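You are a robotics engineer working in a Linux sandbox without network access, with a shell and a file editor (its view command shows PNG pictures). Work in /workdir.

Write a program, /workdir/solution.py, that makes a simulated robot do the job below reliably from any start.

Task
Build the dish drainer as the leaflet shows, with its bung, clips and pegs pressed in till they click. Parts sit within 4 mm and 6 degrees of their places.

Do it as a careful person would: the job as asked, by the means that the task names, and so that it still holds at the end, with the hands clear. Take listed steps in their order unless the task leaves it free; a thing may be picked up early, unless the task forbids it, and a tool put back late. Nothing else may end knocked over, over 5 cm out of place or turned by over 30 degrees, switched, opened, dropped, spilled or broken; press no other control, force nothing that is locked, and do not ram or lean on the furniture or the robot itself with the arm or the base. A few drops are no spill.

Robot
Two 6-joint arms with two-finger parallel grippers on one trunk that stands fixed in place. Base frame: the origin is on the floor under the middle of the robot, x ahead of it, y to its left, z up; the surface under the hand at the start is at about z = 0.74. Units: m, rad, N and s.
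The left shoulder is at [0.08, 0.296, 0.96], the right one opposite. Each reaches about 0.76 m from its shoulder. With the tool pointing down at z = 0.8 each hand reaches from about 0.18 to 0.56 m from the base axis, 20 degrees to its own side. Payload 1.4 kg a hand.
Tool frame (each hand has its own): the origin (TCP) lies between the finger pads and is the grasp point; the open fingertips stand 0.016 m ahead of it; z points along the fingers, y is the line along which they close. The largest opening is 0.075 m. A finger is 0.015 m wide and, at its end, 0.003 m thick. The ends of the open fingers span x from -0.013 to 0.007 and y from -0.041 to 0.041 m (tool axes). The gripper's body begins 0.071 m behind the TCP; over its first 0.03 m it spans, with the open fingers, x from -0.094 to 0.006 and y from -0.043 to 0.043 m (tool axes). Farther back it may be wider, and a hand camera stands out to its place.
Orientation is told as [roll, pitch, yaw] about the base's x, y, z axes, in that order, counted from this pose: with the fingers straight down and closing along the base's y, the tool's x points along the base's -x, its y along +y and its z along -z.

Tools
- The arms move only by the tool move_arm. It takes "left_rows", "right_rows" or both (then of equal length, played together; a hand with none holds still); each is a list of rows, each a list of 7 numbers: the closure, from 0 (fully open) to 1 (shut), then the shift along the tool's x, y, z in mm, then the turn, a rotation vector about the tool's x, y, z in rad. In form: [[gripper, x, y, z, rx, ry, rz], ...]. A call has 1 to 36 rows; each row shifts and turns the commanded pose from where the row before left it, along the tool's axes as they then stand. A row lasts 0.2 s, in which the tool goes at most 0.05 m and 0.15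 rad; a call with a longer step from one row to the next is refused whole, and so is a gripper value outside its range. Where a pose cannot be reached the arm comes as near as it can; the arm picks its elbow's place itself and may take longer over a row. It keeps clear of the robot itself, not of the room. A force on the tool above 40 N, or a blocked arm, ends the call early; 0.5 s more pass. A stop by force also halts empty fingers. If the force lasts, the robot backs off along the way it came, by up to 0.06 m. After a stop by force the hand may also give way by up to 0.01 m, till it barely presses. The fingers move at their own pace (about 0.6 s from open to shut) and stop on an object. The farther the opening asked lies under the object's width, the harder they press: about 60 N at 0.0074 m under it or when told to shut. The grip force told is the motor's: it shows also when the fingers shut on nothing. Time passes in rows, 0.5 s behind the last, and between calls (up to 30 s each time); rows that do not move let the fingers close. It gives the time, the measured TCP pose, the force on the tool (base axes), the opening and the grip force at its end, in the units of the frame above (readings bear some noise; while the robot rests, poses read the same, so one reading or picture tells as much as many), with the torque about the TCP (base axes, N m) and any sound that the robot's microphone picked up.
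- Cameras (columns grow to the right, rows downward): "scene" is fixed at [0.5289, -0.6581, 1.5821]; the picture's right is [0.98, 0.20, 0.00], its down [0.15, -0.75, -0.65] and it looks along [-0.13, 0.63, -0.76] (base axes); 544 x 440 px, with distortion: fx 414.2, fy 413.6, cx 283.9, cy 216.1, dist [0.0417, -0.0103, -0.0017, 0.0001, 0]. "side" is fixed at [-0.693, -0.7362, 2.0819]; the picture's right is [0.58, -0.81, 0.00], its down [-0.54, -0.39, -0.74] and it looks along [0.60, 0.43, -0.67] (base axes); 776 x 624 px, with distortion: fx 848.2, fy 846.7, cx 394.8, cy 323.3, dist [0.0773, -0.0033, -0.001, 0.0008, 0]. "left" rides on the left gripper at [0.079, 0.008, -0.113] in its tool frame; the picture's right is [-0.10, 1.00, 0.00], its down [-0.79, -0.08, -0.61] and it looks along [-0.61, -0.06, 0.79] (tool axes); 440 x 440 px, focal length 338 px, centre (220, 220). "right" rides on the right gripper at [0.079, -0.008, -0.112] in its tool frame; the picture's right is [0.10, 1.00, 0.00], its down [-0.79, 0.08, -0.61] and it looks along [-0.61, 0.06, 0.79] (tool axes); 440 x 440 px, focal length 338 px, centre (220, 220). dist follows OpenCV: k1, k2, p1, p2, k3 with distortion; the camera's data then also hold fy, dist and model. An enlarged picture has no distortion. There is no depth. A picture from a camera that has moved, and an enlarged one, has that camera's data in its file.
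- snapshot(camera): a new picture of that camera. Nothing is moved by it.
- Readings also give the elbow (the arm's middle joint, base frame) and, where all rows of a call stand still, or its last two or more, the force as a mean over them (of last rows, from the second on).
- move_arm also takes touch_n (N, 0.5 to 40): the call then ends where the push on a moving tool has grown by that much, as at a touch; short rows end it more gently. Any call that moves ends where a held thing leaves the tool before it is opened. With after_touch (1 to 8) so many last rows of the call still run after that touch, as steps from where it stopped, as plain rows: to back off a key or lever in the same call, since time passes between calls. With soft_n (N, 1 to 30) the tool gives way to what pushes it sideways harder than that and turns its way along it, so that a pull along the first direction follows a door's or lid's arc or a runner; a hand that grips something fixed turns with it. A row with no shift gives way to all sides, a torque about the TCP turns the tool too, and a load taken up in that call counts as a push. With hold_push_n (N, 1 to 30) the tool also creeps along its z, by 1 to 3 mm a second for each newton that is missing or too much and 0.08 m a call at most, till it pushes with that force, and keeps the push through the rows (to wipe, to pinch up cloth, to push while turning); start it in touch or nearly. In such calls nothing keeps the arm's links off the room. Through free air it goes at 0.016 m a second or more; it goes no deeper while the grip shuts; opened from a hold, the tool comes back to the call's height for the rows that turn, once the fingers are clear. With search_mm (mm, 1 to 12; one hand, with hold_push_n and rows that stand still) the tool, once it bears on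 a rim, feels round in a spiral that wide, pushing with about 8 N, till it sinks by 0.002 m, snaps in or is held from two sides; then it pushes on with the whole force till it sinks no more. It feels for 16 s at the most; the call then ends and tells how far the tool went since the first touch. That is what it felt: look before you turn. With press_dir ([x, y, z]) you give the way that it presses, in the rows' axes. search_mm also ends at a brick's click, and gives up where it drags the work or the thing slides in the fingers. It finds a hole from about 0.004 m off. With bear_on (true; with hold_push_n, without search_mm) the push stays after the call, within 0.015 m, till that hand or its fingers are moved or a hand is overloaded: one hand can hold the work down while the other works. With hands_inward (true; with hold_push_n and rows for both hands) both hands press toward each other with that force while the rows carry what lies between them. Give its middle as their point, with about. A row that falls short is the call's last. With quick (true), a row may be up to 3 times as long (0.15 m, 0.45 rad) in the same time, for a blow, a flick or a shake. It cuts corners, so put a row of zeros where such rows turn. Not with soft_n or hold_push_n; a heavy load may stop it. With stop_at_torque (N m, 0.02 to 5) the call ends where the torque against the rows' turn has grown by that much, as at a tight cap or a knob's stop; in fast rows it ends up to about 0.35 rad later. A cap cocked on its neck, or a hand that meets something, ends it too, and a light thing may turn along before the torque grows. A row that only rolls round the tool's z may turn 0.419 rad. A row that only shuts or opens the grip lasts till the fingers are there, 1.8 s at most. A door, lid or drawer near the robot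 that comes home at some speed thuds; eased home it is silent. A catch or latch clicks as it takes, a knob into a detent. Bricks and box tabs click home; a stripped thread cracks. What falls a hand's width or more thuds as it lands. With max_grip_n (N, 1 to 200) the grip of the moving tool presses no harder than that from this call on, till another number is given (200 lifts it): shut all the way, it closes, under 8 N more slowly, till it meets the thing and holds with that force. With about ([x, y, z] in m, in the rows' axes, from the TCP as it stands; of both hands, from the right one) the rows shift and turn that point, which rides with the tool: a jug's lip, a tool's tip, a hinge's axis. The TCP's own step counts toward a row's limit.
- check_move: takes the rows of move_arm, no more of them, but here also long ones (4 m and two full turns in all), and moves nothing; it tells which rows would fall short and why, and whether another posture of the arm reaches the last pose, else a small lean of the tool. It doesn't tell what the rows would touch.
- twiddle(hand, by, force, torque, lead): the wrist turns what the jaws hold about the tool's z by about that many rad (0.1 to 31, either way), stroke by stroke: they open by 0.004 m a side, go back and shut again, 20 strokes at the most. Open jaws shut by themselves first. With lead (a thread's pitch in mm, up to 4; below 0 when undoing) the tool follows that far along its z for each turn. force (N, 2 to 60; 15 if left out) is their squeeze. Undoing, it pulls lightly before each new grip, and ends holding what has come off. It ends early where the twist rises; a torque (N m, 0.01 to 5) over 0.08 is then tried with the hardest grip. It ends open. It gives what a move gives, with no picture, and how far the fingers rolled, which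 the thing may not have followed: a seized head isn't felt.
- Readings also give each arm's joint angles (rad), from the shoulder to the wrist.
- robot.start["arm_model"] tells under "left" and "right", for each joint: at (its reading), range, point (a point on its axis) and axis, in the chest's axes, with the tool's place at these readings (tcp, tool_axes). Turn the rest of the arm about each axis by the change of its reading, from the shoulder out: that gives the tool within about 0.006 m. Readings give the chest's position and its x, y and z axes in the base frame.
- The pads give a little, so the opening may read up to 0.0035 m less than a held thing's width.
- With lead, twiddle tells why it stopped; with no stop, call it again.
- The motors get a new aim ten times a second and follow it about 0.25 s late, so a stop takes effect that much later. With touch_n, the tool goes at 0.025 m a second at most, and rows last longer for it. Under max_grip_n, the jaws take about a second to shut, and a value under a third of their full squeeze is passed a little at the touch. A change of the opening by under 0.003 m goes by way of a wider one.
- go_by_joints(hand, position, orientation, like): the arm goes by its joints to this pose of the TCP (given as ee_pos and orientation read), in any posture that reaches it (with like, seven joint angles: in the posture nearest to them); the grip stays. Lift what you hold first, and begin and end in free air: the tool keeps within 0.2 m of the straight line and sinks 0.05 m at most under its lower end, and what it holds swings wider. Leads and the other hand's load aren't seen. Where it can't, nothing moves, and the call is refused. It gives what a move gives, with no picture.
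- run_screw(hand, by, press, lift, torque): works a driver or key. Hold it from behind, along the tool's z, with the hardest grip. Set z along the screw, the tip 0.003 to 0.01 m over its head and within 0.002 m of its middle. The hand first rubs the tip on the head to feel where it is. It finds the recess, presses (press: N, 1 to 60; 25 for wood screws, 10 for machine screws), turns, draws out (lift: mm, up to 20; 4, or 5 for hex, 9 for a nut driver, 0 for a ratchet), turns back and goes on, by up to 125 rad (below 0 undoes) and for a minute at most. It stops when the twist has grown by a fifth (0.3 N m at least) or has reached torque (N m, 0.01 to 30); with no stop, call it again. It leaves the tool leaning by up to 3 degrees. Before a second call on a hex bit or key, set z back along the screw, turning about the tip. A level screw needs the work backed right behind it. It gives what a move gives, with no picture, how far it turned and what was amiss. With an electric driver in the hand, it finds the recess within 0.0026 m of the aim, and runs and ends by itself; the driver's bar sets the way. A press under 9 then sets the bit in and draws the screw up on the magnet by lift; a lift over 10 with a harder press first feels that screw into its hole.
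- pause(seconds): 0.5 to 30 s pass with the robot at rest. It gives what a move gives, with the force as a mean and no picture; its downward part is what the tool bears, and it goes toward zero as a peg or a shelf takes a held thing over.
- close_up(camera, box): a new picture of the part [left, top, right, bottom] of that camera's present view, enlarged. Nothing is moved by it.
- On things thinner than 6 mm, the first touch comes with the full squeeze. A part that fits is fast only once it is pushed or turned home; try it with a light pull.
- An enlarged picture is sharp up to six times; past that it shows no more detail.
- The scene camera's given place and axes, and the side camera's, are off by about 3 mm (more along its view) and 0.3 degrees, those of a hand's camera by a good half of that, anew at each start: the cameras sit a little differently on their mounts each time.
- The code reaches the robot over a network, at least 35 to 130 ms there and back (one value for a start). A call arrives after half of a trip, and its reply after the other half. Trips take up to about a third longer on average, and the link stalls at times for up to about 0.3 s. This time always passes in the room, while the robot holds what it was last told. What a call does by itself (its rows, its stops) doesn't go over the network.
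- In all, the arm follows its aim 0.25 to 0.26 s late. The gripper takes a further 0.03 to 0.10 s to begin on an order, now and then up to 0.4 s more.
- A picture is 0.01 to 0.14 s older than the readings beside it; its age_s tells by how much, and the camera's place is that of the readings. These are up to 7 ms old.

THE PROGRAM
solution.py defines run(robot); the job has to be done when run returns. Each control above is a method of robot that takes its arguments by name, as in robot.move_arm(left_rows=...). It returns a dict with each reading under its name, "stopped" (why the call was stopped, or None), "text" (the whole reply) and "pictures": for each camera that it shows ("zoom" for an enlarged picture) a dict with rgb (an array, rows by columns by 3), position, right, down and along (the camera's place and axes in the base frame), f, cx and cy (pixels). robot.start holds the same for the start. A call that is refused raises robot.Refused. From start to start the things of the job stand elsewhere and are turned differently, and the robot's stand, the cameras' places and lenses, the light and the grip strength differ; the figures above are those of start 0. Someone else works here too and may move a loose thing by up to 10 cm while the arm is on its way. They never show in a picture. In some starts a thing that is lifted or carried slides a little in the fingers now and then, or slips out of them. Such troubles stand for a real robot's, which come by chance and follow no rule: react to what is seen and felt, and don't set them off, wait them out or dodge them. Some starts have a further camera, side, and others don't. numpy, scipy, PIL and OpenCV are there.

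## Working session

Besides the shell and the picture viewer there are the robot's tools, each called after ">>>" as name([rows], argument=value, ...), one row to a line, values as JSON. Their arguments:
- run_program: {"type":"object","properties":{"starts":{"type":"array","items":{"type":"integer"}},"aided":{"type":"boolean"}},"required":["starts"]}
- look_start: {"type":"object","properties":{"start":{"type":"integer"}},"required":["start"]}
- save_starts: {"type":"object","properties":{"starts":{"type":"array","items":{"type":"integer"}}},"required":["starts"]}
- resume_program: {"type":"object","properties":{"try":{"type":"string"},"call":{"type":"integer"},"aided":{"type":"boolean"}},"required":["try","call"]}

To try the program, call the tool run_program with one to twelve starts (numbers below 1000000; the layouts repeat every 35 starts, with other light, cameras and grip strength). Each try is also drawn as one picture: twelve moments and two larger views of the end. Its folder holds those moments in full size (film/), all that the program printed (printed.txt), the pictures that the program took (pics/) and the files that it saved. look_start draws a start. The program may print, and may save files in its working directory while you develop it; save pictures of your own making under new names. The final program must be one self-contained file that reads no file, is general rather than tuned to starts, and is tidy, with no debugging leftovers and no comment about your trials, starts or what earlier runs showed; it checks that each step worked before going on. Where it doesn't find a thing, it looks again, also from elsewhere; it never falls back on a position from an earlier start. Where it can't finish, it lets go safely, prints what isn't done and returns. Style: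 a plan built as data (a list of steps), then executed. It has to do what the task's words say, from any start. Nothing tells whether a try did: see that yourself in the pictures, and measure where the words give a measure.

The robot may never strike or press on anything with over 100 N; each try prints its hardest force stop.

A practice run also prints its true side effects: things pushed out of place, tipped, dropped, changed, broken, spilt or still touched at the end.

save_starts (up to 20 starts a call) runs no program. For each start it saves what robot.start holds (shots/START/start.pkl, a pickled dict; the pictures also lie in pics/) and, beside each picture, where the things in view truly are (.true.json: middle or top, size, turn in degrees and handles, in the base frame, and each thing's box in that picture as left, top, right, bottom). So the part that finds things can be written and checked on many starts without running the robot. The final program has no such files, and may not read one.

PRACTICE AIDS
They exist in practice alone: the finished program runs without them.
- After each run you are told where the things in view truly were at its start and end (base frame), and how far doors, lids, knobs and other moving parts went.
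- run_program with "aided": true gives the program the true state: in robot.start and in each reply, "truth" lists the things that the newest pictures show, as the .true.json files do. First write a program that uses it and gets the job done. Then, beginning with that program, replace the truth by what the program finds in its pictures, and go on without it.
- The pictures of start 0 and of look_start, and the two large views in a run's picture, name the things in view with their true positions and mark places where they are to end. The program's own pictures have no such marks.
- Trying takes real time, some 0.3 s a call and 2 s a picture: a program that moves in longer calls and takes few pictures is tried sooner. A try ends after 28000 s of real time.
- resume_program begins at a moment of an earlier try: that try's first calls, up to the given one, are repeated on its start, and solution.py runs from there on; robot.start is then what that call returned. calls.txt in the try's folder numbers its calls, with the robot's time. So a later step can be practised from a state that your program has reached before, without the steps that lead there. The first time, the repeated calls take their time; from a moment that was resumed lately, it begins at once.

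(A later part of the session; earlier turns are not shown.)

```bash
cd /workdir; cat src/f_arm.py src/g_cell.py
```

```text
# ---------------------------------------------------------------- cameras and arms

class Trouble(Exception):
    """A step has not gone as planned."""


class Link:
    """Calls the robot, and keeps track of what its microphone tells about the last catch."""

    def __init__(self, robot):
        self.robot, self.start, self.clicked = robot, robot.start, False

    def __call__(self, control, **arguments):
        try:
            reply = getattr(self.robot, control)(**arguments)
        except self.robot.Refused as refusal:
            raise Trouble("%s was refused: %s" % (control, refusal)) from None
        for sound in re.findall("snap|click|pop", reply["text"].partition("heard:")[2]):
            self.clicked = sound != "pop"
        return reply


class Camera(Frame):
    FINEST = 3.5 / MM  # pixels to the metre; the shapes are not known any finer

    def __init__(self, robot, name, belief, hand=None, tool=np.eye(4)):
        self.robot, self.name, self.lens = robot, name, View.of(robot.start["pictures"][name])
        doubt = spread(np.array([2, 2, 3]), 0.2) if hand else spread(np.array([3, 3, 5]), 0.3)
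        super().__init__(belief, hand, inverse(tool) @ self.lens.place, doubt)

    def shoot(self, points):
        """A picture enlarged to hold these points, or None if they are out of sight."""
        lens, own = self.lens, apply(inverse(self.place), points)
        own = own[own[:, 2] > 0.02]
        if not len(own):
            return None
        spots = lens.project(own)
        low, high = np.maximum(spots.min(0) - 6, 0), np.minimum(spots.max(0) + 6, lens.size)
        if (high - low).min() < 8:
            return None
        share = min(1, max(*((high - low) / lens.size), 1 / 6, lens.f / np.median(own[:, 2]) / self.FINEST))
        if share > 0.9:
            picture = self.robot("snapshot", camera=self.name)["pictures"][self.name]
        else:
            corner = np.clip((low + high - share * lens.size) / 2, 0, (1 - share) * lens.size)
            part = np.r_[corner, corner + share * lens.size].astype(int).tolist()
            picture = self.robot("close_up", camera=self.name, box=part)["pictures"]["zoom"]
        view = View.of(picture)
        view.place = self.place
        return view


class Arm:
    """Moves one arm. Postures are motor angles; the aim runs ahead of them by the joints' friction."""

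    OPEN = 0.075
    TRAIL = np.array([0.25, 0.45, 0.3, 0.3, 0.17, 0.27]) * DEG
    RUN_UP = 1.0 * DEG
    GIVE = 1 / np.array([80, 80, 80, 10, 10, 10])  # rad per N m

    def __init__(self, robot, name, belief):
        self.robot, self.name, self.side = robot, name, 1 if name == "left" else -1
        self.kinematics = kinematics = Kinematics(robot.start["arm_model"][name], pose(robot.start["chest position"]))
        self.reply, self.closure, self.held, self.grip, self.adrift = robot.start, 0.0, None, None, False
        self.aim, self.dropped = self.reading, False
        self.goal = kinematics.solve(self.aim)
        self.way, self.trail, self.bias = np.zeros(6), self.TRAIL.copy(), np.zeros(6)
        self.hand = Hand(belief, kinematics, self.goal)
        self.camera = Camera(robot, name, belief, self.hand, self.aim)
        shoulder, elbow, knuckle, wrist = kinematics.skeleton(kinematics.links(kinematics.zero)) / MM
        bump = elbow + 50 * unit(np.cross(knuckle - elbow, kinematics.axes[2]))
        motor = wrist + 75 * kinematics.axes[4] * np.sign(kinematics.axes[4] @ (wrist - shoulder))
        self.limbs = [(link, Shape([bar(*ends, "robot") for ends in bars], 15)) for link, bars in (
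            (1, [(shoulder, elbow, 45)]), (2, [(elbow, knuckle, 42), (bump, knuckle, 45)]),
            (3, [(knuckle, wrist, 45), (wrist, motor, 38)]))]

    @property
    def reading(self):
        turn = Rotation.from_euler("xyz", self.reply[self.name + "_orientation"]).as_matrix()
        return pose(self.reply[self.name + "_ee_pos"], turn @ FINGERS_DOWN)

    @property
    def gap(self):
        return self.reply[self.name + "_finger_gap"]

    @property
    def empty(self):
        """Whether the fingers have shut on less than the part that they are believed to hold."""
        return self.gap < min(self.grip.width - 4.5 * MM, 3 * MM) or self.dropped

    @property
    def force(self):
        return np.array(self.reply.get(self.name + "_mean force", self.reply[self.name + "_force"]))

    @staticmethod
    def gripper(tool, gap):
        return [(FINGERS[side], tool @ pose(Y * side * gap / 2)) for side in (-1, 1)] + [(PALM, tool), (HAND_CAMERA, tool)]

    def body(self, q, gap):
        """Shapes and true poses at one posture or several: fingers, palm, camera, upper arm, forearm, wrist."""
        links = [self.hand.stand @ link for link in self.kinematics.links(self.hand.true_joints(q))]
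        return self.gripper(links[-1] @ self.kinematics.tool, gap) + [(shape, links[i]) for i, shape in self.limbs]

    def leeway(self, postures, gap, within):
        """How near the gripper comes to the robot's own body as the robot reckons it, from the motors' angles."""
        links = self.kinematics.links(postures)
        tools = links[-1] @ self.kinematics.tool
        if tools[:, 0, 3].min() > 0.36:
            return np.full(len(postures), within)
        points = np.vstack([apply(place, shape.skin[::int(0.02 / shape.grain)]) for shape, place in self.gripper(np.eye(4), gap)])
        pairs = (BEAM, tools, 0), (POSTS, tools, 0), (self.limbs[0][1], inverse(links[1]) @ tools, 5 * MM)
        return np.min([shape.distance(apply(places, points).reshape(-1, 3), within + spare).reshape(len(tools), -1).min(1) - spare
                       for shape, places, spare in pairs], 0)

    def play(self, aims, kept, **options):
        """Send the arm through these aims. Gives False if it was stopped on the way."""
        for first in range(0, len(aims), 36):
            part = [self.aim, *aims[first:first + 36]]
            rows = [[self.closure, *(d[:3] / MM), *d[3:]] for d in map(difference, part, part[1:])]
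            self.reply = self.robot("move_arm", **{self.name + "_rows": np.round(rows, 7).tolist()}, **options)
            self.hand.moved(self.kinematics.solve(self.reading), kept)
            self.aim = part[-1]
            self.dropped |= "left the" in str(self.reply["stopped"])
            if self.reply["stopped"] or "short" in self.reply["text"]:
                fine = np.array([blend(a, b, s) for a, b in zip(part, part[1:]) for s in np.linspace(0, 1, 20)])
                self.aim = fine[(distance(fine, self.reading) + 0.02 * angle(fine, self.reading)).argmin()]
                self.goal, self.adrift = self.hand.q, True
                return False
        return True

    def anchor(self):
        """After a stop the robot's aim is known only roughly: set it anew, where the hand is."""
        if self.adrift:
            position, orientation, joints = (self.reply[self.name + key] for key in ("_ee_pos", "_orientation", "_joint angles"))
            with suppress(Trouble):
                self.reply, self.aim = self.robot("go_by_joints", hand=self.name, position=position, orientation=orientation, like=joints), self.reading
            self.hand.moved(self.kinematics.solve(self.reading), 0.8)
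            self.goal, self.way, self.adrift = self.hand.q, np.zeros(6), False

    def follow(self, postures, pace=0.035, kept=0.4, learn=0.2, **options):
        """Go through these postures, `pace` metres a row at most, gently at both ends."""
        corners = [self.goal, *postures]
        fine = np.vstack([np.linspace(a, b, int(abs(b - a).max() / (0.1 * DEG)) + 2) for a, b in zip(corners, corners[1:])])
        ways = [self.way]
        for step in np.diff(fine, axis=0):
            ways.append(np.clip(ways[-1] + step / (0.15 * DEG), -1, 1))
        aims = self.kinematics.forward(fine + np.array(ways) * self.trail + self.bias)
        aims[0] = self.aim
        effort = np.r_[0, np.cumsum(np.maximum(distance(aims[1:], aims[:-1]), angle(aims[1:], aims[:-1]) * 0.3))]
        ends = np.cumsum([int(abs(b - a).max() / (0.1 * DEG)) + 2 for a, b in zip(corners, corners[1:])]) - 1
        bends = [effort[i] for i, a, b, c in zip(ends, corners, corners[1:], corners[2:]) if unit(b - a) @ unit(c - b) < 0.8]
        marks = []
        for begin, end in zip([0, *bends], [*bends, effort[-1]]):
            mark = begin
            while mark < end or not marks:
                mark = min(end, mark + min(pace, 6 * MM + mark - begin, 1.5 * MM + (end - mark) / 2))
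                marks.append(mark)
        self.way, self.goal = ways[-1], fine[-1]
        arrived = self.play(aims[np.r_[np.searchsorted(effort, marks[:-1]), -1].astype(int)], kept, **options)
        if arrived and learn:
            short = np.clip(self.goal - self.hand.q, -DEG, DEG)
            self.trail = np.clip(self.trail + 0.12 * short * self.way, 0, DEG)
            self.bias += learn * short
        return arrived

    def straight(self, start, end):
        """The postures along a straight way between two true poses, as far as the arm reaches."""
        count = int(max(distance(start, end) / (6 * MM), angle(start, end) / (2 * DEG))) + 2
        postures, room = self.hand.joints_for(np.array([blend(start, end, s) for s in np.linspace(0, 1, count)]))
        return postures[np.minimum.accumulate(room) > 0.015]

    def shift(self, step, **options):
        """Go straight on by a step in the base's axes, as far as the arm reaches."""
        start = self.hand.pose_at(self.goal)
        postures = self.straight(start, shifted(start, step))
        return len(postures) < 2 or self.follow(postures[1:] + self.goal - postures[0], **options)

    def glide(self, place, **options):
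        postures = self.straight(self.hand.pose_at(self.goal), place)
        return len(postures) < 2 or self.follow(postures[1:], **options)

    def settle(self, place, along):
        """Come to a true pose with every joint already moving as it will for going on `along` a direction."""
        postures = self.straight(place, shifted(place, -along * 7 * MM))
        if not len(postures):
            raise Trouble("out of reach")
        way = np.where(postures[0] - postures[-1] < -0.02 * DEG, -1, 1)
        run_up = postures[0] - way * np.maximum(abs(postures[0] - postures[-1]), self.RUN_UP * np.array([0.6, 1, 1, 1, 0.6, 1]))
        return self.follow([run_up, postures[0]], kept=0.8, learn=0.35)

    def push(self, force, place=None, rows=3):
        """Aim beyond the goal, or a new one, by as much as makes the soft joints press with a force (base axes)."""
        if place is not None:
            goal = self.hand.joints_for(place)[0]
            self.way, self.goal = np.clip(self.way + (goal - self.goal) / (0.15 * DEG), -1, 1), goal
        torque = self.kinematics.jacobian(self.goal)[:3].T @ (force @ self.hand.pose_at(self.goal)[:3, :3])
        ends = np.array([self.kinematics.solve(self.aim), self.goal + self.way * self.trail + self.bias + torque * self.GIVE])
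        tools = self.kinematics.forward(ends)
        rows = max(rows, int(max(distance(*tools) / 0.02, angle(*tools) / 0.08)) + 1)
        return self.play(self.kinematics.forward(np.linspace(*ends, rows + 1)[1:]), 0.9)

    def set_gap(self, gap, **options):
        self.closure = float(np.clip(1 - gap / self.OPEN, 0, 1))
        self.play([self.aim] * 3, 0.98, **options)

# ---------------------------------------------------------------- the workplace as seen so far

class Thing(Frame):
    def __init__(self, belief, kind):
        super().__init__(belief)
        self.kind, self.shape, self.known, self.fitted, self.pinned = kind, kind.shape, False, False, False

    def looseness(self, shift_mm, turn_deg):
        """The covariance for a shift and a turn about its middle: along the pads that hold it, or a fixture's along the table."""
        pivot, covariance = pose(self.shape.middle), spread(shift_mm, turn_deg)
        if isinstance(self.parent, Hand):
            pivot, covariance = inverse(self.local) @ PAD, covariance * ([1, 0.002] * 3 if self.pinned else [1, 0.05, 1, 1, 1, 1])
        elif not self.kind.grips:
            covariance = covariance * [1, 1, 0, 0, 0, 0.2]
        free = np.diag(1 - np.r_[0, 0, 0, np.zeros(3) if self.kind.axis is None else self.kind.axis]) @ carry_twist(pivot)
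        return free @ covariance @ free.T

    @property
    def corners(self):
        return apply(self.place, self.shape.frame)

    @property
    def middle(self):
        return apply(self.place, self.shape.middle[None])[0]


class Cell:
    """The robot, its cameras and the things before it."""

    SURE_FIT, GOOD_ENDS = 0.6, 0.28

    def __init__(self, robot):
        self.robot = robot = Link(robot)
        self.belief, self.random = Belief(), np.random.default_rng(0)
        self.table = Frame(self.belief, None, level(0, 0, TABLE_Z), spread(np.array([0, 0, 1]), 0))
        self.arms = [Arm(robot, name, self.belief) for name in HANDS]
        self.cameras = [Camera(robot, name, self.belief) for name in ("scene", "side") if name in robot.start["pictures"]]
        self.stock = {name: [Thing(self.belief, kind) for _ in range(kind.count)] for name, kind in KINDS.items()}
        self.beam, self.tray, self.holder, self.cradle = (self.stock[name][0] for name in ("beam", "tray", "holder", "cradle"))
        self.beam.loosen(spread(0.5, 0.03))
        self.beam.known = True
        self.attempt, self.mishaps = None, []  # an arm and its tool's pose: the latest hold, and those that went wrong
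        self.extent = self.table_extent()
        self.room = [(POSTS, np.eye(4)), (WALL, level(0, self.extent[1, 1]))]

    def table_extent(self):
        """The table's corners, near right and far left. A wall with a window sill runs along its left edge."""
        middle, half, step = np.array([0.55, 0.05]), np.array([0.5, 0.8]), 5 * MM
        green = sum(Search(c.lens, colour_maps(c.lens)["table"], middle, half, TABLE_Z, step).flat > 0.6 for c in self.cameras) > 0
        ends = [np.flatnonzero(green.sum(axis) > 20) for axis in (0, 1)]
        if min(map(len, ends)) < 80:
            return np.array([middle - 0.8 * half, middle + 0.7 * half])
        return middle - half + np.array([cells[[0, -1]] for cells in ends]).T * step

    @property
    def things(self):
        return [thing for group in self.stock.values() for thing in group if thing.known]

    def sway(self, lean_deg):
        """The rack has been touched: it may have shifted, its sides rocked in their slots, and its rods slid."""
        self.tray.loosen(self.tray.looseness(0.2, 0.15))
        for thing in self.things:
            if thing.fitted and thing.kind.name == "side":
                thing.loosen(spread(np.array([0.1, 0.2, 0]), np.array([lean_deg, 0, 0])))
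            elif thing.fitted and thing.kind.name == "rod":
                thing.loosen(spread(np.array([0.1, lean_deg, 0]), 0))

    def over_tray(self, place):
        return self.tray.known and (abs((inverse(self.tray.place) @ place)[:2, 3]) < TRAY.high[:2]).all()

    def other(self, arm):
        return self.arms[arm is self.arms[0]]

    def robot_scene(self, camera):
        return self.room[:1] + [piece for arm in self.arms for i, piece in enumerate(arm.body(arm.hand.q, arm.gap))
                                if arm.camera is not camera or i < 3]

    def backdrop(self, camera, without):
        """All that is known but one thing, in a camera's axes."""
        scene = [(t.shape, t.place) for t in self.things if t is not without] + [(TABLE, self.table.place)]
        back = inverse(camera.place)
        return [(shape, back @ place) for shape, place in scene + self.robot_scene(camera)]

    def fit(self, camera, view, thing, covariance=None, tries=1):
        """The best fit of a thing's edges in a picture, near where it is expected."""
        relative, doubt = self.belief.doubt(thing, camera)
        covariance = doubt if covariance is None else covariance
        view.place, others = camera.place, self.backdrop(camera, thing)
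        best = Fit(view, [(thing.shape, relative)] + others, covariance)
        for _ in range(tries - 1):
            if best.score > self.SURE_FIT and best.ends > self.GOOD_ENDS:
                break
            start = nudged(relative, self.random.multivariate_normal(np.zeros(6), covariance))
            best = max(best, Fit(view, [(thing.shape, start)] + others, covariance / 2), key=lambda fit: fit.score + fit.ends / 3)
        return best

    def measure(self, camera, view, thing, tries=1, good=None):
        """Learn from a picture where a thing is. Gives whether it was seen there."""
        fit, good = self.fit(camera, view, thing, tries=tries), good or thing.kind.good_fit
        movable = not thing.fitted if thing.kind.grips else camera in self.cameras
        if fit.count and thing.known and movable and (fit.score < good + 0.1 or fit.surprise > 4):
            relative, doubt = self.belief.doubt(thing, camera)
            slack = doubt + thing.looseness(4, 4)
            wide = self.fit(camera, view, thing, slack, 3)
            if wide.score > max(fit.score + 0.14, good + 0.08) or (fit.surprise > 4 and wide.score > self.SURE_FIT):
                off = np.linalg.solve(slack @ wide.information + np.eye(6), slack @ wide.information @ difference(relative, wide.place))
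                thing.loosen(thing.looseness(1.5 + np.linalg.norm(off[:3]) / MM / 2, 1 + np.linalg.norm(off[3:]) / DEG / 2))
                fit = wide
        seen = fit.score > good and fit.surprise < 5
        if seen:
            trust = np.clip((fit.score - thing.kind.good_fit + 0.07) / 0.3, 0, 1) ** 2
            self.belief.learn(thing, camera, fit.place, fit.information * trust, fit.gradient * trust)
            self.keep_up(thing)
        return seen

    def keep_up(self, thing):
        """Nothing that lies on the table reaches down into it."""
        for _ in range(2 * (thing.parent is self.table)):
            lowest = thing.shape.corners[apply(thing.local, thing.shape.corners)[:, 2].argmin()]
            depth, up = -apply(thing.local, lowest[None])[0, 2], thing.local[2, :3]
            slope = np.r_[up, np.cross(lowest, up)]
            if depth > MM:
                self.belief.learn(thing, self.table, shifted(thing.local, Z * depth), np.outer(slope, slope) / (0.5 * MM) ** 2)

    def look(self, camera, things, points=None, tries=1, good=None):
        """Take a picture of some points, or of the last thing, and measure each thing in it. Gives those seen."""
        points = things[-1].corners if points is None else points
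        doubt = np.sqrt(np.trace(self.belief.doubt(things[-1], camera)[1][:3, :3]))
        view = camera.shoot(np.vstack([points + step * (2 * doubt + 5 * MM) for step in (X, Y, -X, -Y)]))
        return [thing for thing in things if view and self.measure(camera, view, thing, tries, good)]

    def refind(self, camera, thing, shift_mm, turn_deg, margin=0.08):
        """Seek a thing that may have slid and turned by about this much."""
        slack = thing.looseness(shift_mm, turn_deg)
        view = camera.shoot(np.vstack([thing.corners + step * 2 * shift_mm * MM for step in (X, Y, Z, -X, -Y, -Z)]))
        fit = view and self.fit(camera, view, thing, self.belief.doubt(thing, camera)[1] + slack, 14)
        if not fit or fit.score < thing.kind.good_fit + margin or fit.count < 80:
            return False
        thing.loosen(slack * 4)
        self.belief.learn(thing, camera, fit.place, fit.information, fit.gradient)
        self.keep_up(thing)
        return True

    def measure_fingers(self, arm):
        """Learn where the hand's camera sits from where the fingers show in its picture."""
        shape = Shape([Solid(solid.corners / MM + Y * side * arm.gap / MM / 2, "robot")
                       for side in (-1, 1) for solid in FINGERS[side].solids[:2]])
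        view = arm.camera.shoot(apply(arm.hand.place, shape.frame))
        relative, covariance = self.belief.doubt(arm.hand, arm.camera)
        fit = Fit(view, [(shape, relative)] + self.backdrop(arm.camera, None), covariance)
        if fit.score > 0.55:
            self.belief.learn(arm.hand, arm.camera, fit.place, fit.information, fit.gradient)

    # ---- finding things anew

    def suits(self, camera, view, colour):
        """For each pixel, from 1 where it has a colour to -1 where not; 0 where something known explains it."""
        alike = {"steel": ("steel", "black", "plastic"), "black": ("steel", "black"), "wood": ("wood", "brown")}.get(colour, [colour])
        back = inverse(camera.place)

        def uncovered(scene):
            scene = [(shape, back @ place) for shape, place in scene if apply(back @ place, shape.frame)[:, 2].max() > 0]
            return 1.0 - cv2.dilate(silhouette(scene, view.project, view.size), np.ones((5, 5)))

        suits = np.maximum(2 * colour_maps(view)[colour] - 1, -uncovered([(t.shape, t.place) for t in self.things if t.kind.grips]))
        explained = [(t.shape, t.place) for t in self.things if t.kind.colour in alike] + self.robot_scene(camera)
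        return (suits * uncovered(explained) * (view.image.sum(2) > 0)).astype(np.float32)

    def guesses(self, camera, view, kind, zone):
        """Where in a zone of the table a picture seems to show a kind of thing, likeliest first."""
        shape, floor = kind.shape, self.table.place[2, 3]
        sizes = np.sort(shape.high - shape.low)
        step, pitch = np.clip(sizes[1] / 12, 1.5 * MM, 5 * MM), max(0.06, sizes[1] * 0.7)
        period = 360 if kind.axis is Y else 360 / len(kind.twins)
        yaws = np.arange(0, period / (1 + (kind.axis is Y)), np.clip(sizes[1] / sizes[2] * 60, 4, 8)) * DEG
        view.place, base = camera.place, floor + kind.standing
        search = Search(view, self.suits(camera, view, kind.colour), zone.mean(0), np.ptp(zone, axis=0) / 2, base + shape.middle[2], step)
        places = [level(x, y, base, yaw) for x, y in search.spots(pitch, sizes[1] * min(sizes[2], pitch) * 0.3) for yaw in yaws]
        kept = []
        for score, place in sorted(search.best(shape, places, pitch * 0.6, 4 * step), key=lambda found: -found[0]):
            on_table = ((place[:2, 3] > self.extent[0] - 0.01) & (place[:2, 3] < self.extent[1] + 0.01)).all()
            if score > 0.3 and on_table and all(distance(place, other) > 0.03 or angle(place @ kind.twins, other).min() > 0.4 for _, other in kept):
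                kept.append((score, place))
        return sorted(kept, key=lambda found: 0.2 * self.over_tray(found[1]) - found[0])

    def likeness(self, camera, view, kind, relative):
        """How well the colours inside and round a silhouette bear out a thing at this pose, up to 1."""
        scene = [(kind.shape, relative)]

        def mean(colour, mask):
            return (self.suits(camera, view, colour) * mask).sum() / max(mask.sum(), 1)

        inside = silhouette(scene, view.project, view.size)
        around = cv2.dilate(inside, np.ones((2 * int(6 * MM * view.f / relative[2, 3]) + 3,) * 2)) - inside
        colours = {solid.material for solid in kind.shape.solids} - {"hole"}
        within = min(mean(colour, silhouette(scene, view.project, view.size, colour)) for colour in colours)
        return 0.6 * within - 0.4 * mean(kind.colour, around)

    def confirm(self, camera, thing, place):
        """Check a guess in an enlarged picture, and take it on if it holds."""
        spots = apply(place, thing.shape.skin[::5])
        uneven = thing.kind.grips and any((t.shape.distance(apply(inverse(t.place), spots), 0.02) < 4 * MM).any() for t in self.things)
        sight = camera.place[:3, 3] - place[:3, 3]
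        rise, lean = sight / sight[2] * (7 * MM if uneven else 0.3 * MM), 4 if uneven else 0.2
        upright = carry_twist(pose(turn=place[:3, :3].T))

        def doubt(shift_mm, turn_deg):
            lifted = np.outer(np.r_[rise, 0, 0, 0], np.r_[rise, 0, 0, 0])
            return upright @ (spread(np.array([shift_mm, shift_mm, 0.1]), np.array([lean, lean, turn_deg])) + lifted) @ upright.T

        thing.reset(self.table, inverse(self.table.place) @ shifted(place, rise * bool(uneven)), doubt(40, 20))
        view = camera.shoot(np.vstack([thing.corners + step * 0.015 for step in (X, Y, -X, -Y)]))
        askew = np.sqrt(np.diag(self.belief.doubt(self.table, camera)[1])[3:].mean()) / DEG
        fit = view and self.fit(camera, view, thing, doubt(7, 5) + spread(2.3 + 3 * askew, 0.2 + askew), tries=5 + int(3 * askew))
        if fit and fit.score > thing.kind.good_fit and fit.ends > self.GOOD_ENDS \
                and fit.score + fit.ends + self.likeness(camera, view, thing.kind, fit.place) / 2 > 1.05:
            self.belief.learn(thing, camera, fit.place, fit.information, fit.gradient)
            self.keep_up(thing)
            thing.known = True
        return thing.known

    def missing(self, kind):
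        return [thing for thing in self.stock[kind.name] if not thing.known]

    def find(self, camera, kinds, zone):
        """Look for the missing things of some kinds in one picture of a zone."""
        corners = np.array([(x, y, self.table.place[2, 3] + z) for x in zone[:, 0] for y in zone[:, 1] for z in (0, 0.08)])
        view = camera.shoot(corners) if any(map(self.missing, kinds)) else None
        for kind in kinds if view else ():
            for _, place in self.guesses(camera, view, kind, zone)[:len(self.missing(kind)) + 3] if self.missing(kind) else ():
                if self.missing(kind) and not any(t.known and distance(t.place, place) < 0.012 for t in self.stock[kind.name]):
                    self.confirm(camera, self.missing(kind)[0], place)
```

```bash
cd /workdir; cat src/h_space.py src/i_survey.py src/j_grasp.py src/k_plan.py
```

```text
# ---------------------------------------------------------------- keeping clear

class Space:
    """What one arm has to keep clear of."""

    SPARE = np.array([0, 0, 4, 4, 0, 5, 5]) * MM  # beyond the fingers' clearance, for each piece of Arm.body
    TRANSIT = 22 * MM

    def __init__(self, cell, arm, ignoring=(), also=(), least=2 * MM):
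        self.arm, self.floor, self.least = arm, cell.table.place[2, 3], least
        self.mishaps = [tool for unlucky, tool in cell.mishaps if unlucky is arm]
        other = cell.other(arm)
        scene = [(t.shape, t.place) for t in cell.things if t not in ignoring and t is not arm.held] + [*cell.room, *also]
        scene += other.body(other.hand.q, other.gap) if other not in ignoring else []
        points = np.vstack([apply(place, shape.skin) for shape, place in scene])
        self.points = np.asfortranarray(points[np.argsort(points[:, 1])])

    def gaps(self, shape, places, within, tips=0.0):
        """How near a shape comes to anything, at each of its poses."""
        corners = apply(places, shape.corners)
        lows, highs = corners.min(1), corners.max(1)
        out = np.minimum(within, (lows[:, 2] - self.floor + tips) * (1 + 2 * (tips > 0)))
        low, high = lows.min(0) - within, highs.max(0) + within
        strip = self.points[slice(*np.searchsorted(self.points[:, 1], [low[1], high[1]]))]
        near = np.asfortranarray(strip[boxed(strip, low, high)])
        for i, place in enumerate(places if len(near) else ()):
            mine = near[boxed(near, lows[i] - within, highs[i] + within)]
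            if len(mine):
                out[i] = min(out[i], shape.distance((mine - place[:3, 3]) @ place[:3, :3], within).min())
        return out

    def clearance(self, postures, gap, within, load=None, least=-1.0, tips=0.0):
        """The same for the whole arm and a load (shape, pose in the tool's axes); gives up once under `least`."""
        body = self.arm.body(postures, gap)
        pieces = [(shape, places, spare) for (shape, places), spare in zip(body, self.SPARE)]
        del pieces[4]
        if load:
            pieces.insert(0, (load[0], body[2][1] @ load[1], 0))
        out = np.full(len(postures), within)
        for shape, places, spare in pieces:
            out = np.minimum(out, self.gaps(shape, places, within + spare, tips * (shape in FINGERS.values())) - spare)
            if (out < least).any():
                return out
        return np.minimum(out, self.arm.leeway(postures, gap, within))

    def upward(self, q, gap, load, height):
        """Postures from this one straight up, till the hand and its load are so high over the table."""
        tool = self.arm.hand.pose_at(q)
        lowest = min(tool[2, 3] - 0.016, *(apply(tool @ load[1], load[0].corners)[:, 2] if load else [9]))
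        postures = self.arm.straight(tool, shifted(tool, Z * max(0, self.floor + height - lowest)))[::3]
        if len(postures) < 2:
            return [q]
        postures = postures + q - postures[0]
        clear = self.clearance(postures, gap, self.TRANSIT, load)
        return list(postures[np.minimum.accumulate(clear >= clear[0] - MM)])

    def route(self, goal, gap, load=None):
        """Postures that lead the arm from where it is to a goal: up, across and down."""
        tried = []
        for height in (0.115, 0.19, 0.25):
            up, down = self.upward(self.arm.goal, gap, load, height), self.upward(goal, gap, load, height)[::-1]
            margin, across = self.across(up[-1], down[0], gap, load)
            tried.append((margin, up[1:] + across + down[1:]))
            if margin > -2 * MM:
                break
        margin, way = max(tried, key=lambda t: t[0])
        if margin < -10 * MM:
            raise Trouble("no free way for the %s arm" % self.arm.name)
        return way

    def across(self, start, goal, gap, load):
        """Postures from one to another, rising as far as needed, and by how much they keep their distance."""
        kinematics = self.arm.kinematics
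        ends = self.clearance(np.array([start, goal]), gap, self.TRANSIT, load)

        def raised(q, share):
            return q + share * np.array([0, 0.1 - q[1], 1.7 - q[2], 1.25 - q[3], np.pi / 2 - q[4], 0])

        def worst(way):
            legs = []
            for a, b in zip(way, way[1:]):
                tools = kinematics.forward(np.array([a, b]))
                count = (distance(*tools) + 0.12 * angle(*tools) + 0.1 * abs(b - a).max()) / (15 * MM)
                legs.append(np.linspace(a, b, int(count) + 2)[1:])
            postures = np.vstack(legs)
            tools = kinematics.forward(postures)
            need = np.full(len(tools), self.TRANSIT - MM)
            for end, clear in zip(kinematics.forward(np.array([start, goal])), ends):
                need = np.minimum(need, clear - 2 * MM + 0.15 * distance(tools, end))
            return (self.clearance(postures, gap, self.TRANSIT, load, need - 12 * MM) - need).min()

        shares = sorted(itertools.product((0, 0.2, 0.45, 0.7, 1), repeat=2), key=lambda s: sum(s) + max(s))
        tried = []
        for a, b in shares:
            way = [start, raised(start, a), raised(goal, b), goal]
            tried.append((worst(way), way[1:]))
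            if tried[-1][0] >= 0:
                break
        return max(tried, key=lambda t: t[0])

# ---------------------------------------------------------------- getting to know the workplace

def travel(cell, arm, goal):
    load = arm.held and (arm.held.shape, arm.held.local)
    if not arm.follow(Space(cell, arm).route(goal, arm.gap, load)):
        raise Trouble("the %s arm was stopped on its way" % arm.name)


TABLE_TOP = np.array([(x, y, TABLE_Z) for x in np.arange(0.2, 0.7, 0.04) for y in np.arange(-0.48, 0.55, 0.04)])


def hidden(cell, arm, q, spots):
    """Which spots an arm in this posture hides from the scene camera."""
    lens = cell.cameras[0].lens
    back = inverse(lens.place)
    return lens.cast([(shape, back @ place) for shape, place in arm.body(q, arm.OPEN)], lens.project(apply(back, spots)))[0] >= 0


def park(cell, arm, work=(), spots=TABLE_TOP):
    """Fold an arm back, away from the work, to where it hides the fewest spots."""
    postures = np.array([[arm.side * swivel * DEG, -0.55, 1.95, 1.35, np.pi / 2, 0] for swivel in (-20, 5, 30, 55, 80, 105, 130)])
    postures = postures[arm.kinematics.room(postures) > 0.1]
    free = Space(cell, arm).clearance(postures, arm.OPEN, 0.03)
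    costs = [hidden(cell, arm, q, spots).sum() + 4 * abs(q[0]) + 1e5 * (0.03 - clear) - 5 * np.allclose(q, arm.goal)
             + sum(500 * max(0, 0.36 - np.linalg.norm((arm.hand.pose_at(q)[:3, 3] - point)[:2])) for point in work)
             for q, clear in zip(postures, free)]
    goal = postures[np.argmin(costs)]
    if abs(goal - arm.goal).max() > 0.01:
        travel(cell, arm, goal)


def viewpoint(cell, arm, target, unlike=(), lowest=0.9):
    """A posture from which the hand's camera sees a point past the fingers, as unlike some others as may be."""
    count, mount = 600, arm.camera.local
    turn = Rotation.from_euler("zyx", cell.random.uniform(-1, 1, (count, 3)) * [2, 0.7, 0.7]).as_matrix() @ FINGERS_DOWN
    sight = mount[:3, 3] + (mount[:3, :3] @ unit(Z - 0.3 * Y)) * cell.random.uniform(0.24, 0.36, (count, 1))
    places = pose(target - (turn @ sight[..., None])[..., 0], turn)
    postures, room = arm.hand.joints_for(places)
    postures = postures[(room > 0.12) & (places[:, 2, 3] > lowest) & (places[:, 0, 3] > 0.28 - 0.1 * (target[0] < 0.35))]
    novelty = np.minimum.reduce([np.linalg.norm(postures - q, axis=1) for q in unlike] + [np.full(len(postures), 1.3)])
    space = Space(cell, arm)
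    for q in postures[np.argsort(0.25 * np.linalg.norm(postures - arm.goal, axis=1) - novelty)][:60]:
        if space.clearance(q[None], arm.gap, 0.05)[0] > 0.045:
            return q
    return None


def calibrate(cell, arm):
    """Look at the tray and its neighbours from several postures, to learn where the hand truly is."""
    used, successes = [], 0
    near = min((cell.holder, cell.cradle), key=lambda thing: np.linalg.norm(thing.middle - arm.kinematics.base))
    while successes < 5:
        if len(used) > 18:
            raise Trouble("the %s hand's camera does not make out the tray" % arm.name)
        thing = near if successes == 3 and len(used) < 6 and near.known else cell.tray
        q = viewpoint(cell, arm, thing.middle + Y * arm.side * 0.05 * (thing is cell.tray), used, 0.93 if successes < 2 else 0.87)
        good = max(0.6 - 0.012 * (len(used) - successes), 0.48) if thing is cell.tray else 0.44
        used.append(arm.goal if q is None else q)
        if q is None:
            continue
        travel(cell, arm, q)
        if not cell.look(arm.camera, [thing], tries=8, good=good):
            arm.hand.forget(0.4)
            successes = min(successes, 2)
            if not cell.look(arm.camera, [thing], tries=14, good=good):
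                continue
        successes += 1
        if successes in (1, 4):
            cell.measure_fingers(arm)
            arm.set_gap(0.03)
    park(cell, arm)


def stocked(cell):
    """Where the holder and the cradle keep their parts: kind, fixture and pose on it."""
    return [*(("side", cell.holder, at_mm(0, y, BOARD)) for y in HOLDER_SLOTS),
            *(("peg", cell.holder, at_mm(x, HOLDER_PEG_Y, BOARD + 3)) for x in HOLDER_PEGS),
            ("divider", cell.holder, at_mm(*HOLDER_DIVIDER, BOARD)),
            *(("rod", cell.cradle, at_mm(x, 0, CRADLE_ROD_Z)) for x in range(-120, 121, 40))]


def check_stock(cell, camera):
    """See which of the fixtures' places hold their part."""
    for fixture in (cell.holder, cell.cradle):
        view = camera.shoot(np.vstack([fixture.corners + Z * rise for rise in (0, 0.08)])) if fixture.known else None
        if not view or not cell.measure(camera, view, fixture):
            continue
        for name, owner, local in stocked(cell):
            kind = KINDS[name]
            taken = any(t.known and distance(t.place, fixture.place @ local) < 0.025 for t in cell.stock[name])
            if owner is fixture and cell.missing(kind) and not taken:
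                thing = cell.missing(kind)[0]
                thing.reset(fixture, local, spread(np.array([0.8, 6 if name == "rod" else 0.8, 0.5]), np.array([1, 1, 0.5])))
                thing.known = cell.measure(camera, view, thing)


def zones(cell, middle, size):
    return np.clip(middle[:2] + np.array([[-1], [1]]) * size / 2, cell.extent[0] - 0.04, cell.extent[1] + 0.04)


def views_past_arms(cell):
    """The fixed cameras; and the scene camera again, with the arms parked elsewhere, while they have hidden anything."""
    yield from cell.cameras
    unseen = TABLE_TOP
    for _ in range(2):
        unseen = unseen[np.any([hidden(cell, arm, arm.goal, unseen) for arm in cell.arms], 0)]
        if len(unseen) < 5:
            return
        for arm in cell.arms:
            park(cell, arm, spots=unseen)
        yield cell.cameras[0]


def search_all(cell, names, spots, size):
    """Look for what is missing with the fixed cameras, then from close by with the hands' cameras."""
    kinds = [KINDS[name] for name in names]
    for camera in views_past_arms(cell):
        for spot in spots:
            cell.find(camera, kinds, zones(cell, spot, size))
        if not any(map(cell.missing, kinds)):
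            return
    for spot in spots:
        for step in ((-0.1, 0, 0), (0.1, 0, 0)):
            if not any(map(cell.missing, kinds)):
                return
            target = spot + step
            arm = min(cell.arms, key=lambda a: np.linalg.norm(target - a.kinematics.base))
            park(cell, cell.other(arm))
            q = viewpoint(cell, arm, target)
            if q is not None:
                travel(cell, arm, q)
                cell.find(arm.camera, kinds, zones(cell, target, np.minimum(size, 0.6)))


def whole_table(cell):
    return [cell.tray.middle + (x, y, 0) for x, y in ((-0.12, 0), (0, -0.36), (-0.02, 0.36))], np.array([0.66, 0.52])


def find_fixtures(cell):
    search_all(cell, ("tray", "leaflet", "holder", "cradle"), [np.array([0.5, 0.05, TABLE_Z])], np.array([0.8, 1.4]))
    if not cell.tray.known:
        raise Trouble("the tray is nowhere to be seen")


def survey(cell):
    """Find the tray and the parts, and learn how the cameras and arms truly stand."""
    for arm in cell.arms:
        park(cell, arm)
    cell.look(cell.cameras[0], [cell.beam])
    find_fixtures(cell)
    for arm in cell.arms:
        park(cell, arm)
    for camera in cell.cameras:
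        cell.look(camera, [cell.tray])
        check_stock(cell, camera)
    for arm in cell.arms:
        calibrate(cell, arm)
    search_all(cell, ("pot", "bung", "handle clip", "long clip", "rod"), *whole_table(cell))
    say('missing',[tag(t) for g in cell.stock.values() for t in g if not t.known]); checkpoint(cell,'survey')  #D


def take_stock(cell, part):
    """Find anew what has been lost from sight."""
    if not cell.tray.known:
        find_fixtures(cell)
    if cell.missing(KINDS[part]):
        for camera in cell.cameras:
            check_stock(cell, camera)
        for thing in cell.missing(KINDS[part]):
            search_all(cell, [part], [np.r_[thing.middle[:2], TABLE_Z]] * (thing.parent is not None), np.array([0.42, 0.42]))
        search_all(cell, [part], *whole_table(cell))
    say('missing',[tag(t) for g in cell.stock.values() for t in g if not t.known])  #D

# ---------------------------------------------------------------- choosing how to take hold

@dataclass
class Hold:
    arm: Arm
    grip: Grip
    twin: np.ndarray
    aloft: bool
    opening: float = 0.0
    cost: float = 0.0

    def tool(self, place, back=0.0):
        """The tool's pose for a thing at this pose, or some way back along the open fingers' way in."""
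        tool = place @ self.twin @ self.grip.place
        return shifted(tool, -back * self.way(tool)) if back else tool

    def way(self, tool):
        return tool[:3, 2] if self.aloft else unit(-Z + tool[:3, 1] * tool[2, 1])


class Access:
    """The ways in which one arm can hold a kind of thing at one pose, and come and go."""

    HOVER = 45 * MM

    def __init__(self, space, kind, place, grips=None, aloft=False, seat=False):
        self.seat, self.least = seat, 6 * MM if aloft else space.least
        self.slanted = [nudged(shifted(place, Z * kind.sunk), twist) for _, twist in kind.slants()] * (seat and kind.straddles)
        self.space, self.kind, self.place, self.grips, self.aloft = space, kind, place, grips or kind.grips, aloft
        self.tools = place @ kind.twins @ np.array([grip.place for grip in self.grips])[:, None]
        self.rise, tools = 0.0 if aloft else max(kind.sunk + 20 * MM, self.HOVER), self.tools.reshape(-1, 4, 4)
        usable = (tools[:, 2, 2] < -0.2) & (abs(tools[:, 2, 1]) < 0.85)
        room = np.zeros(len(tools))
        if usable.any():
            room[usable] = np.minimum(*(space.arm.hand.joints_for(shifted(tools[usable], Z * z))[1] for z in (-5 * MM, self.rise)))
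        costs = 1.5 * (1 + tools[:, 2, 2]) + 3 * tools[:, 2, 1] ** 2 + (0.2 / np.maximum(room, 0.01)) ** 2
        sight = unit((inverse(tools @ space.arm.camera.local) @ place @ np.r_[Z * kind.sunk, 1])[:, :3])
        costs += (np.maximum(np.arccos(sight[:, 2]) - 25 * DEG, 0) / (11 * DEG)) ** 2 * seat
        for tool in space.mishaps:
            costs += 4 * np.exp(-(distance(tools, tool) / (15 * MM)) ** 2 - (angle(tools, tool) / (15 * DEG)) ** 2)
        self.costs = np.where(room > 0.04 + 15 * space.least, costs, np.inf).reshape(len(self.grips), -1)
        self.bounds, self.holds = self.costs.min(1), {}

    def hold(self, g):
        """The cheapest hold with one of the grips that keeps clear of everything, or None."""
        if g not in self.holds:
            best = None
            for t in np.argsort(self.costs[g])[:14]:
                if self.costs[g, t] + 0.3 < (best.cost if best else np.inf):
                    best = min(filter(None, (self.check(g, t), best)), key=lambda hold: hold.cost, default=None)
            self.holds[g], self.bounds[g] = best, best.cost if best else np.inf
        return self.holds[g]

    def best(self, count):
        """The same access with only a few grips, the cheapest that work here."""
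        own = np.array([grip.cost for grip in self.grips])
        order = (g for g in np.argsort(own + self.bounds) if np.isfinite(self.bounds[g]) and self.hold(g))
        grips = [self.grips[g] for g in itertools.islice(order, count)]
        return grips and Access(self.space, self.kind, self.place, grips)

    def check(self, g, t, space=None):
        hold, space, least = Hold(self.space.arm, self.grips[g], self.kind.twins[t], self.aloft), space or self.space, self.least
        tools = [hold.tool(self.place, back) for back in (0, 12 * MM, 28 * MM, self.HOVER)]
        postures, room = hold.arm.hand.joints_for(np.array(tools + [shifted(tools[0], Z * self.rise)]))
        found, holding = [], postures[:1]
        if self.slanted:
            tilted, spare = hold.arm.hand.joints_for(hold.tool(np.array(self.slanted)))
            room, holding = np.r_[room, spare + 0.02], np.r_[holding, tilted]
        for spare in (10 * MM, 5.5 * MM) if room.min() > 0.025 + 12 * self.space.least else ():
            opening = hold.grip.width + 2 * spare
            tips = 1.5 * MM + spare * abs(tools[0][2, 1])
            clear = space.clearance(postures, opening, least + 10 * MM, least=least, tips=tips).min()
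            if self.seat and clear > least:
                clear = min(clear, space.clearance(holding, hold.grip.width, least + 10 * MM, tips=tips).min())
            clear += 2 * MM - least
            if clear > 2 * MM:
                found.append(replace(hold, opening=opening, cost=self.costs[g, t] + (3 * MM / clear) ** 2 + (2.5 * MM / spare) ** 2))
            if clear > 7 * MM or clear < -6 * MM:
                break
        return min(found, key=lambda hold: hold.cost, default=None)


def cheapest(*accesses, under=np.inf):
    """One grip that suits all these accesses: its cost and the hold for each, or None."""
    own, best = np.array([grip.cost for grip in accesses[0].grips]), None
    for g in np.argsort(own + sum(access.bounds for access in accesses)):
        holds = [access.hold(g) for access in accesses if own[g] + sum(a.bounds[g] for a in accesses) + 0.3 < under]
        if len(holds) == len(accesses) and all(holds) and own[g] + sum(hold.cost for hold in holds) < under:
            under = own[g] + sum(hold.cost for hold in holds)
            best = (under, *holds)
    return best

# ---------------------------------------------------------------- the plan

@dataclass(eq=False)
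class Step:
    part: str
    seat: np.ndarray  # where the part belongs, in the axes of what carries it
    hosts: tuple = ()  # the steps whose parts carry it; without any, the tray does
    clicks: bool = False
    thing: Thing = None
    stand: Frame = None  # the table or a fixture, for a part that is only set down

    @property
    def on_table(self):
        return self.stand is not None and not isinstance(self.stand, Thing)

    @property
    def depth(self):
        return 0.0 if self.on_table else KINDS[self.part].sunk

    def carriers(self, cell):
        return [self.stand] if self.stand else [step.thing for step in self.hosts] or [cell.tray]

    def plumb(self, cell):
        """The seat's pose with each part under it exactly in its own seat."""
        return (self.hosts[0].plumb(cell) if self.hosts else self.carriers(cell)[0].place) @ self.seat

    def place(self, cell):
        places = [thing.place @ self.seat for thing in self.carriers(cell)]
        if len(places) == 1:
            return places[0]
        along = unit(places[1][:3, 3] - places[0][:3, 3])
        across = unit(np.cross(along, Z))
        return pose((places[0][:3, 3] + places[1][:3, 3]) / 2, np.c_[across, along, np.cross(across, along)])


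def leaflet():
    """The steps in the order that the leaflet shows."""
    sides = tuple(Step("side", at_mm(0, y, FLOOR)) for y in (-SLOT_Y, SLOT_Y))
    pot = Step("pot", at_mm(0, POCKET_Y, FLOOR))
    return [
        Step("bung", at_mm(DRAIN_X, 0, FLOOR), clicks=True),
        *sides[::-1],
        *(Step("rod", at_mm(x, 0, LOW_BED + 5), sides) for x in LOW_NOTCHES),
        *(Step("long clip", at_mm(np.mean(LOW_NOTCHES), 0, LOW_TOP - CLIP_LEG), (side,), clicks=True) for side in sides),
        *(Step("rod", at_mm(x, 0, HIGH_BED + 5), sides) for x in HIGH_NOTCHES),
        *(Step("handle clip", at_mm(np.mean(HIGH_NOTCHES), 0, HIGH_TOP - CLIP_LEG), (side,), clicks=True) for side in sides),
        *(Step("peg", at_mm(x, SOCKET_Y, SOCKET_TOP - PEG_SHANK), clicks=True) for x in SOCKET_XS),
        pot,
        Step("divider", at_mm(0, 0, 3), (pot,)),
    ]
```

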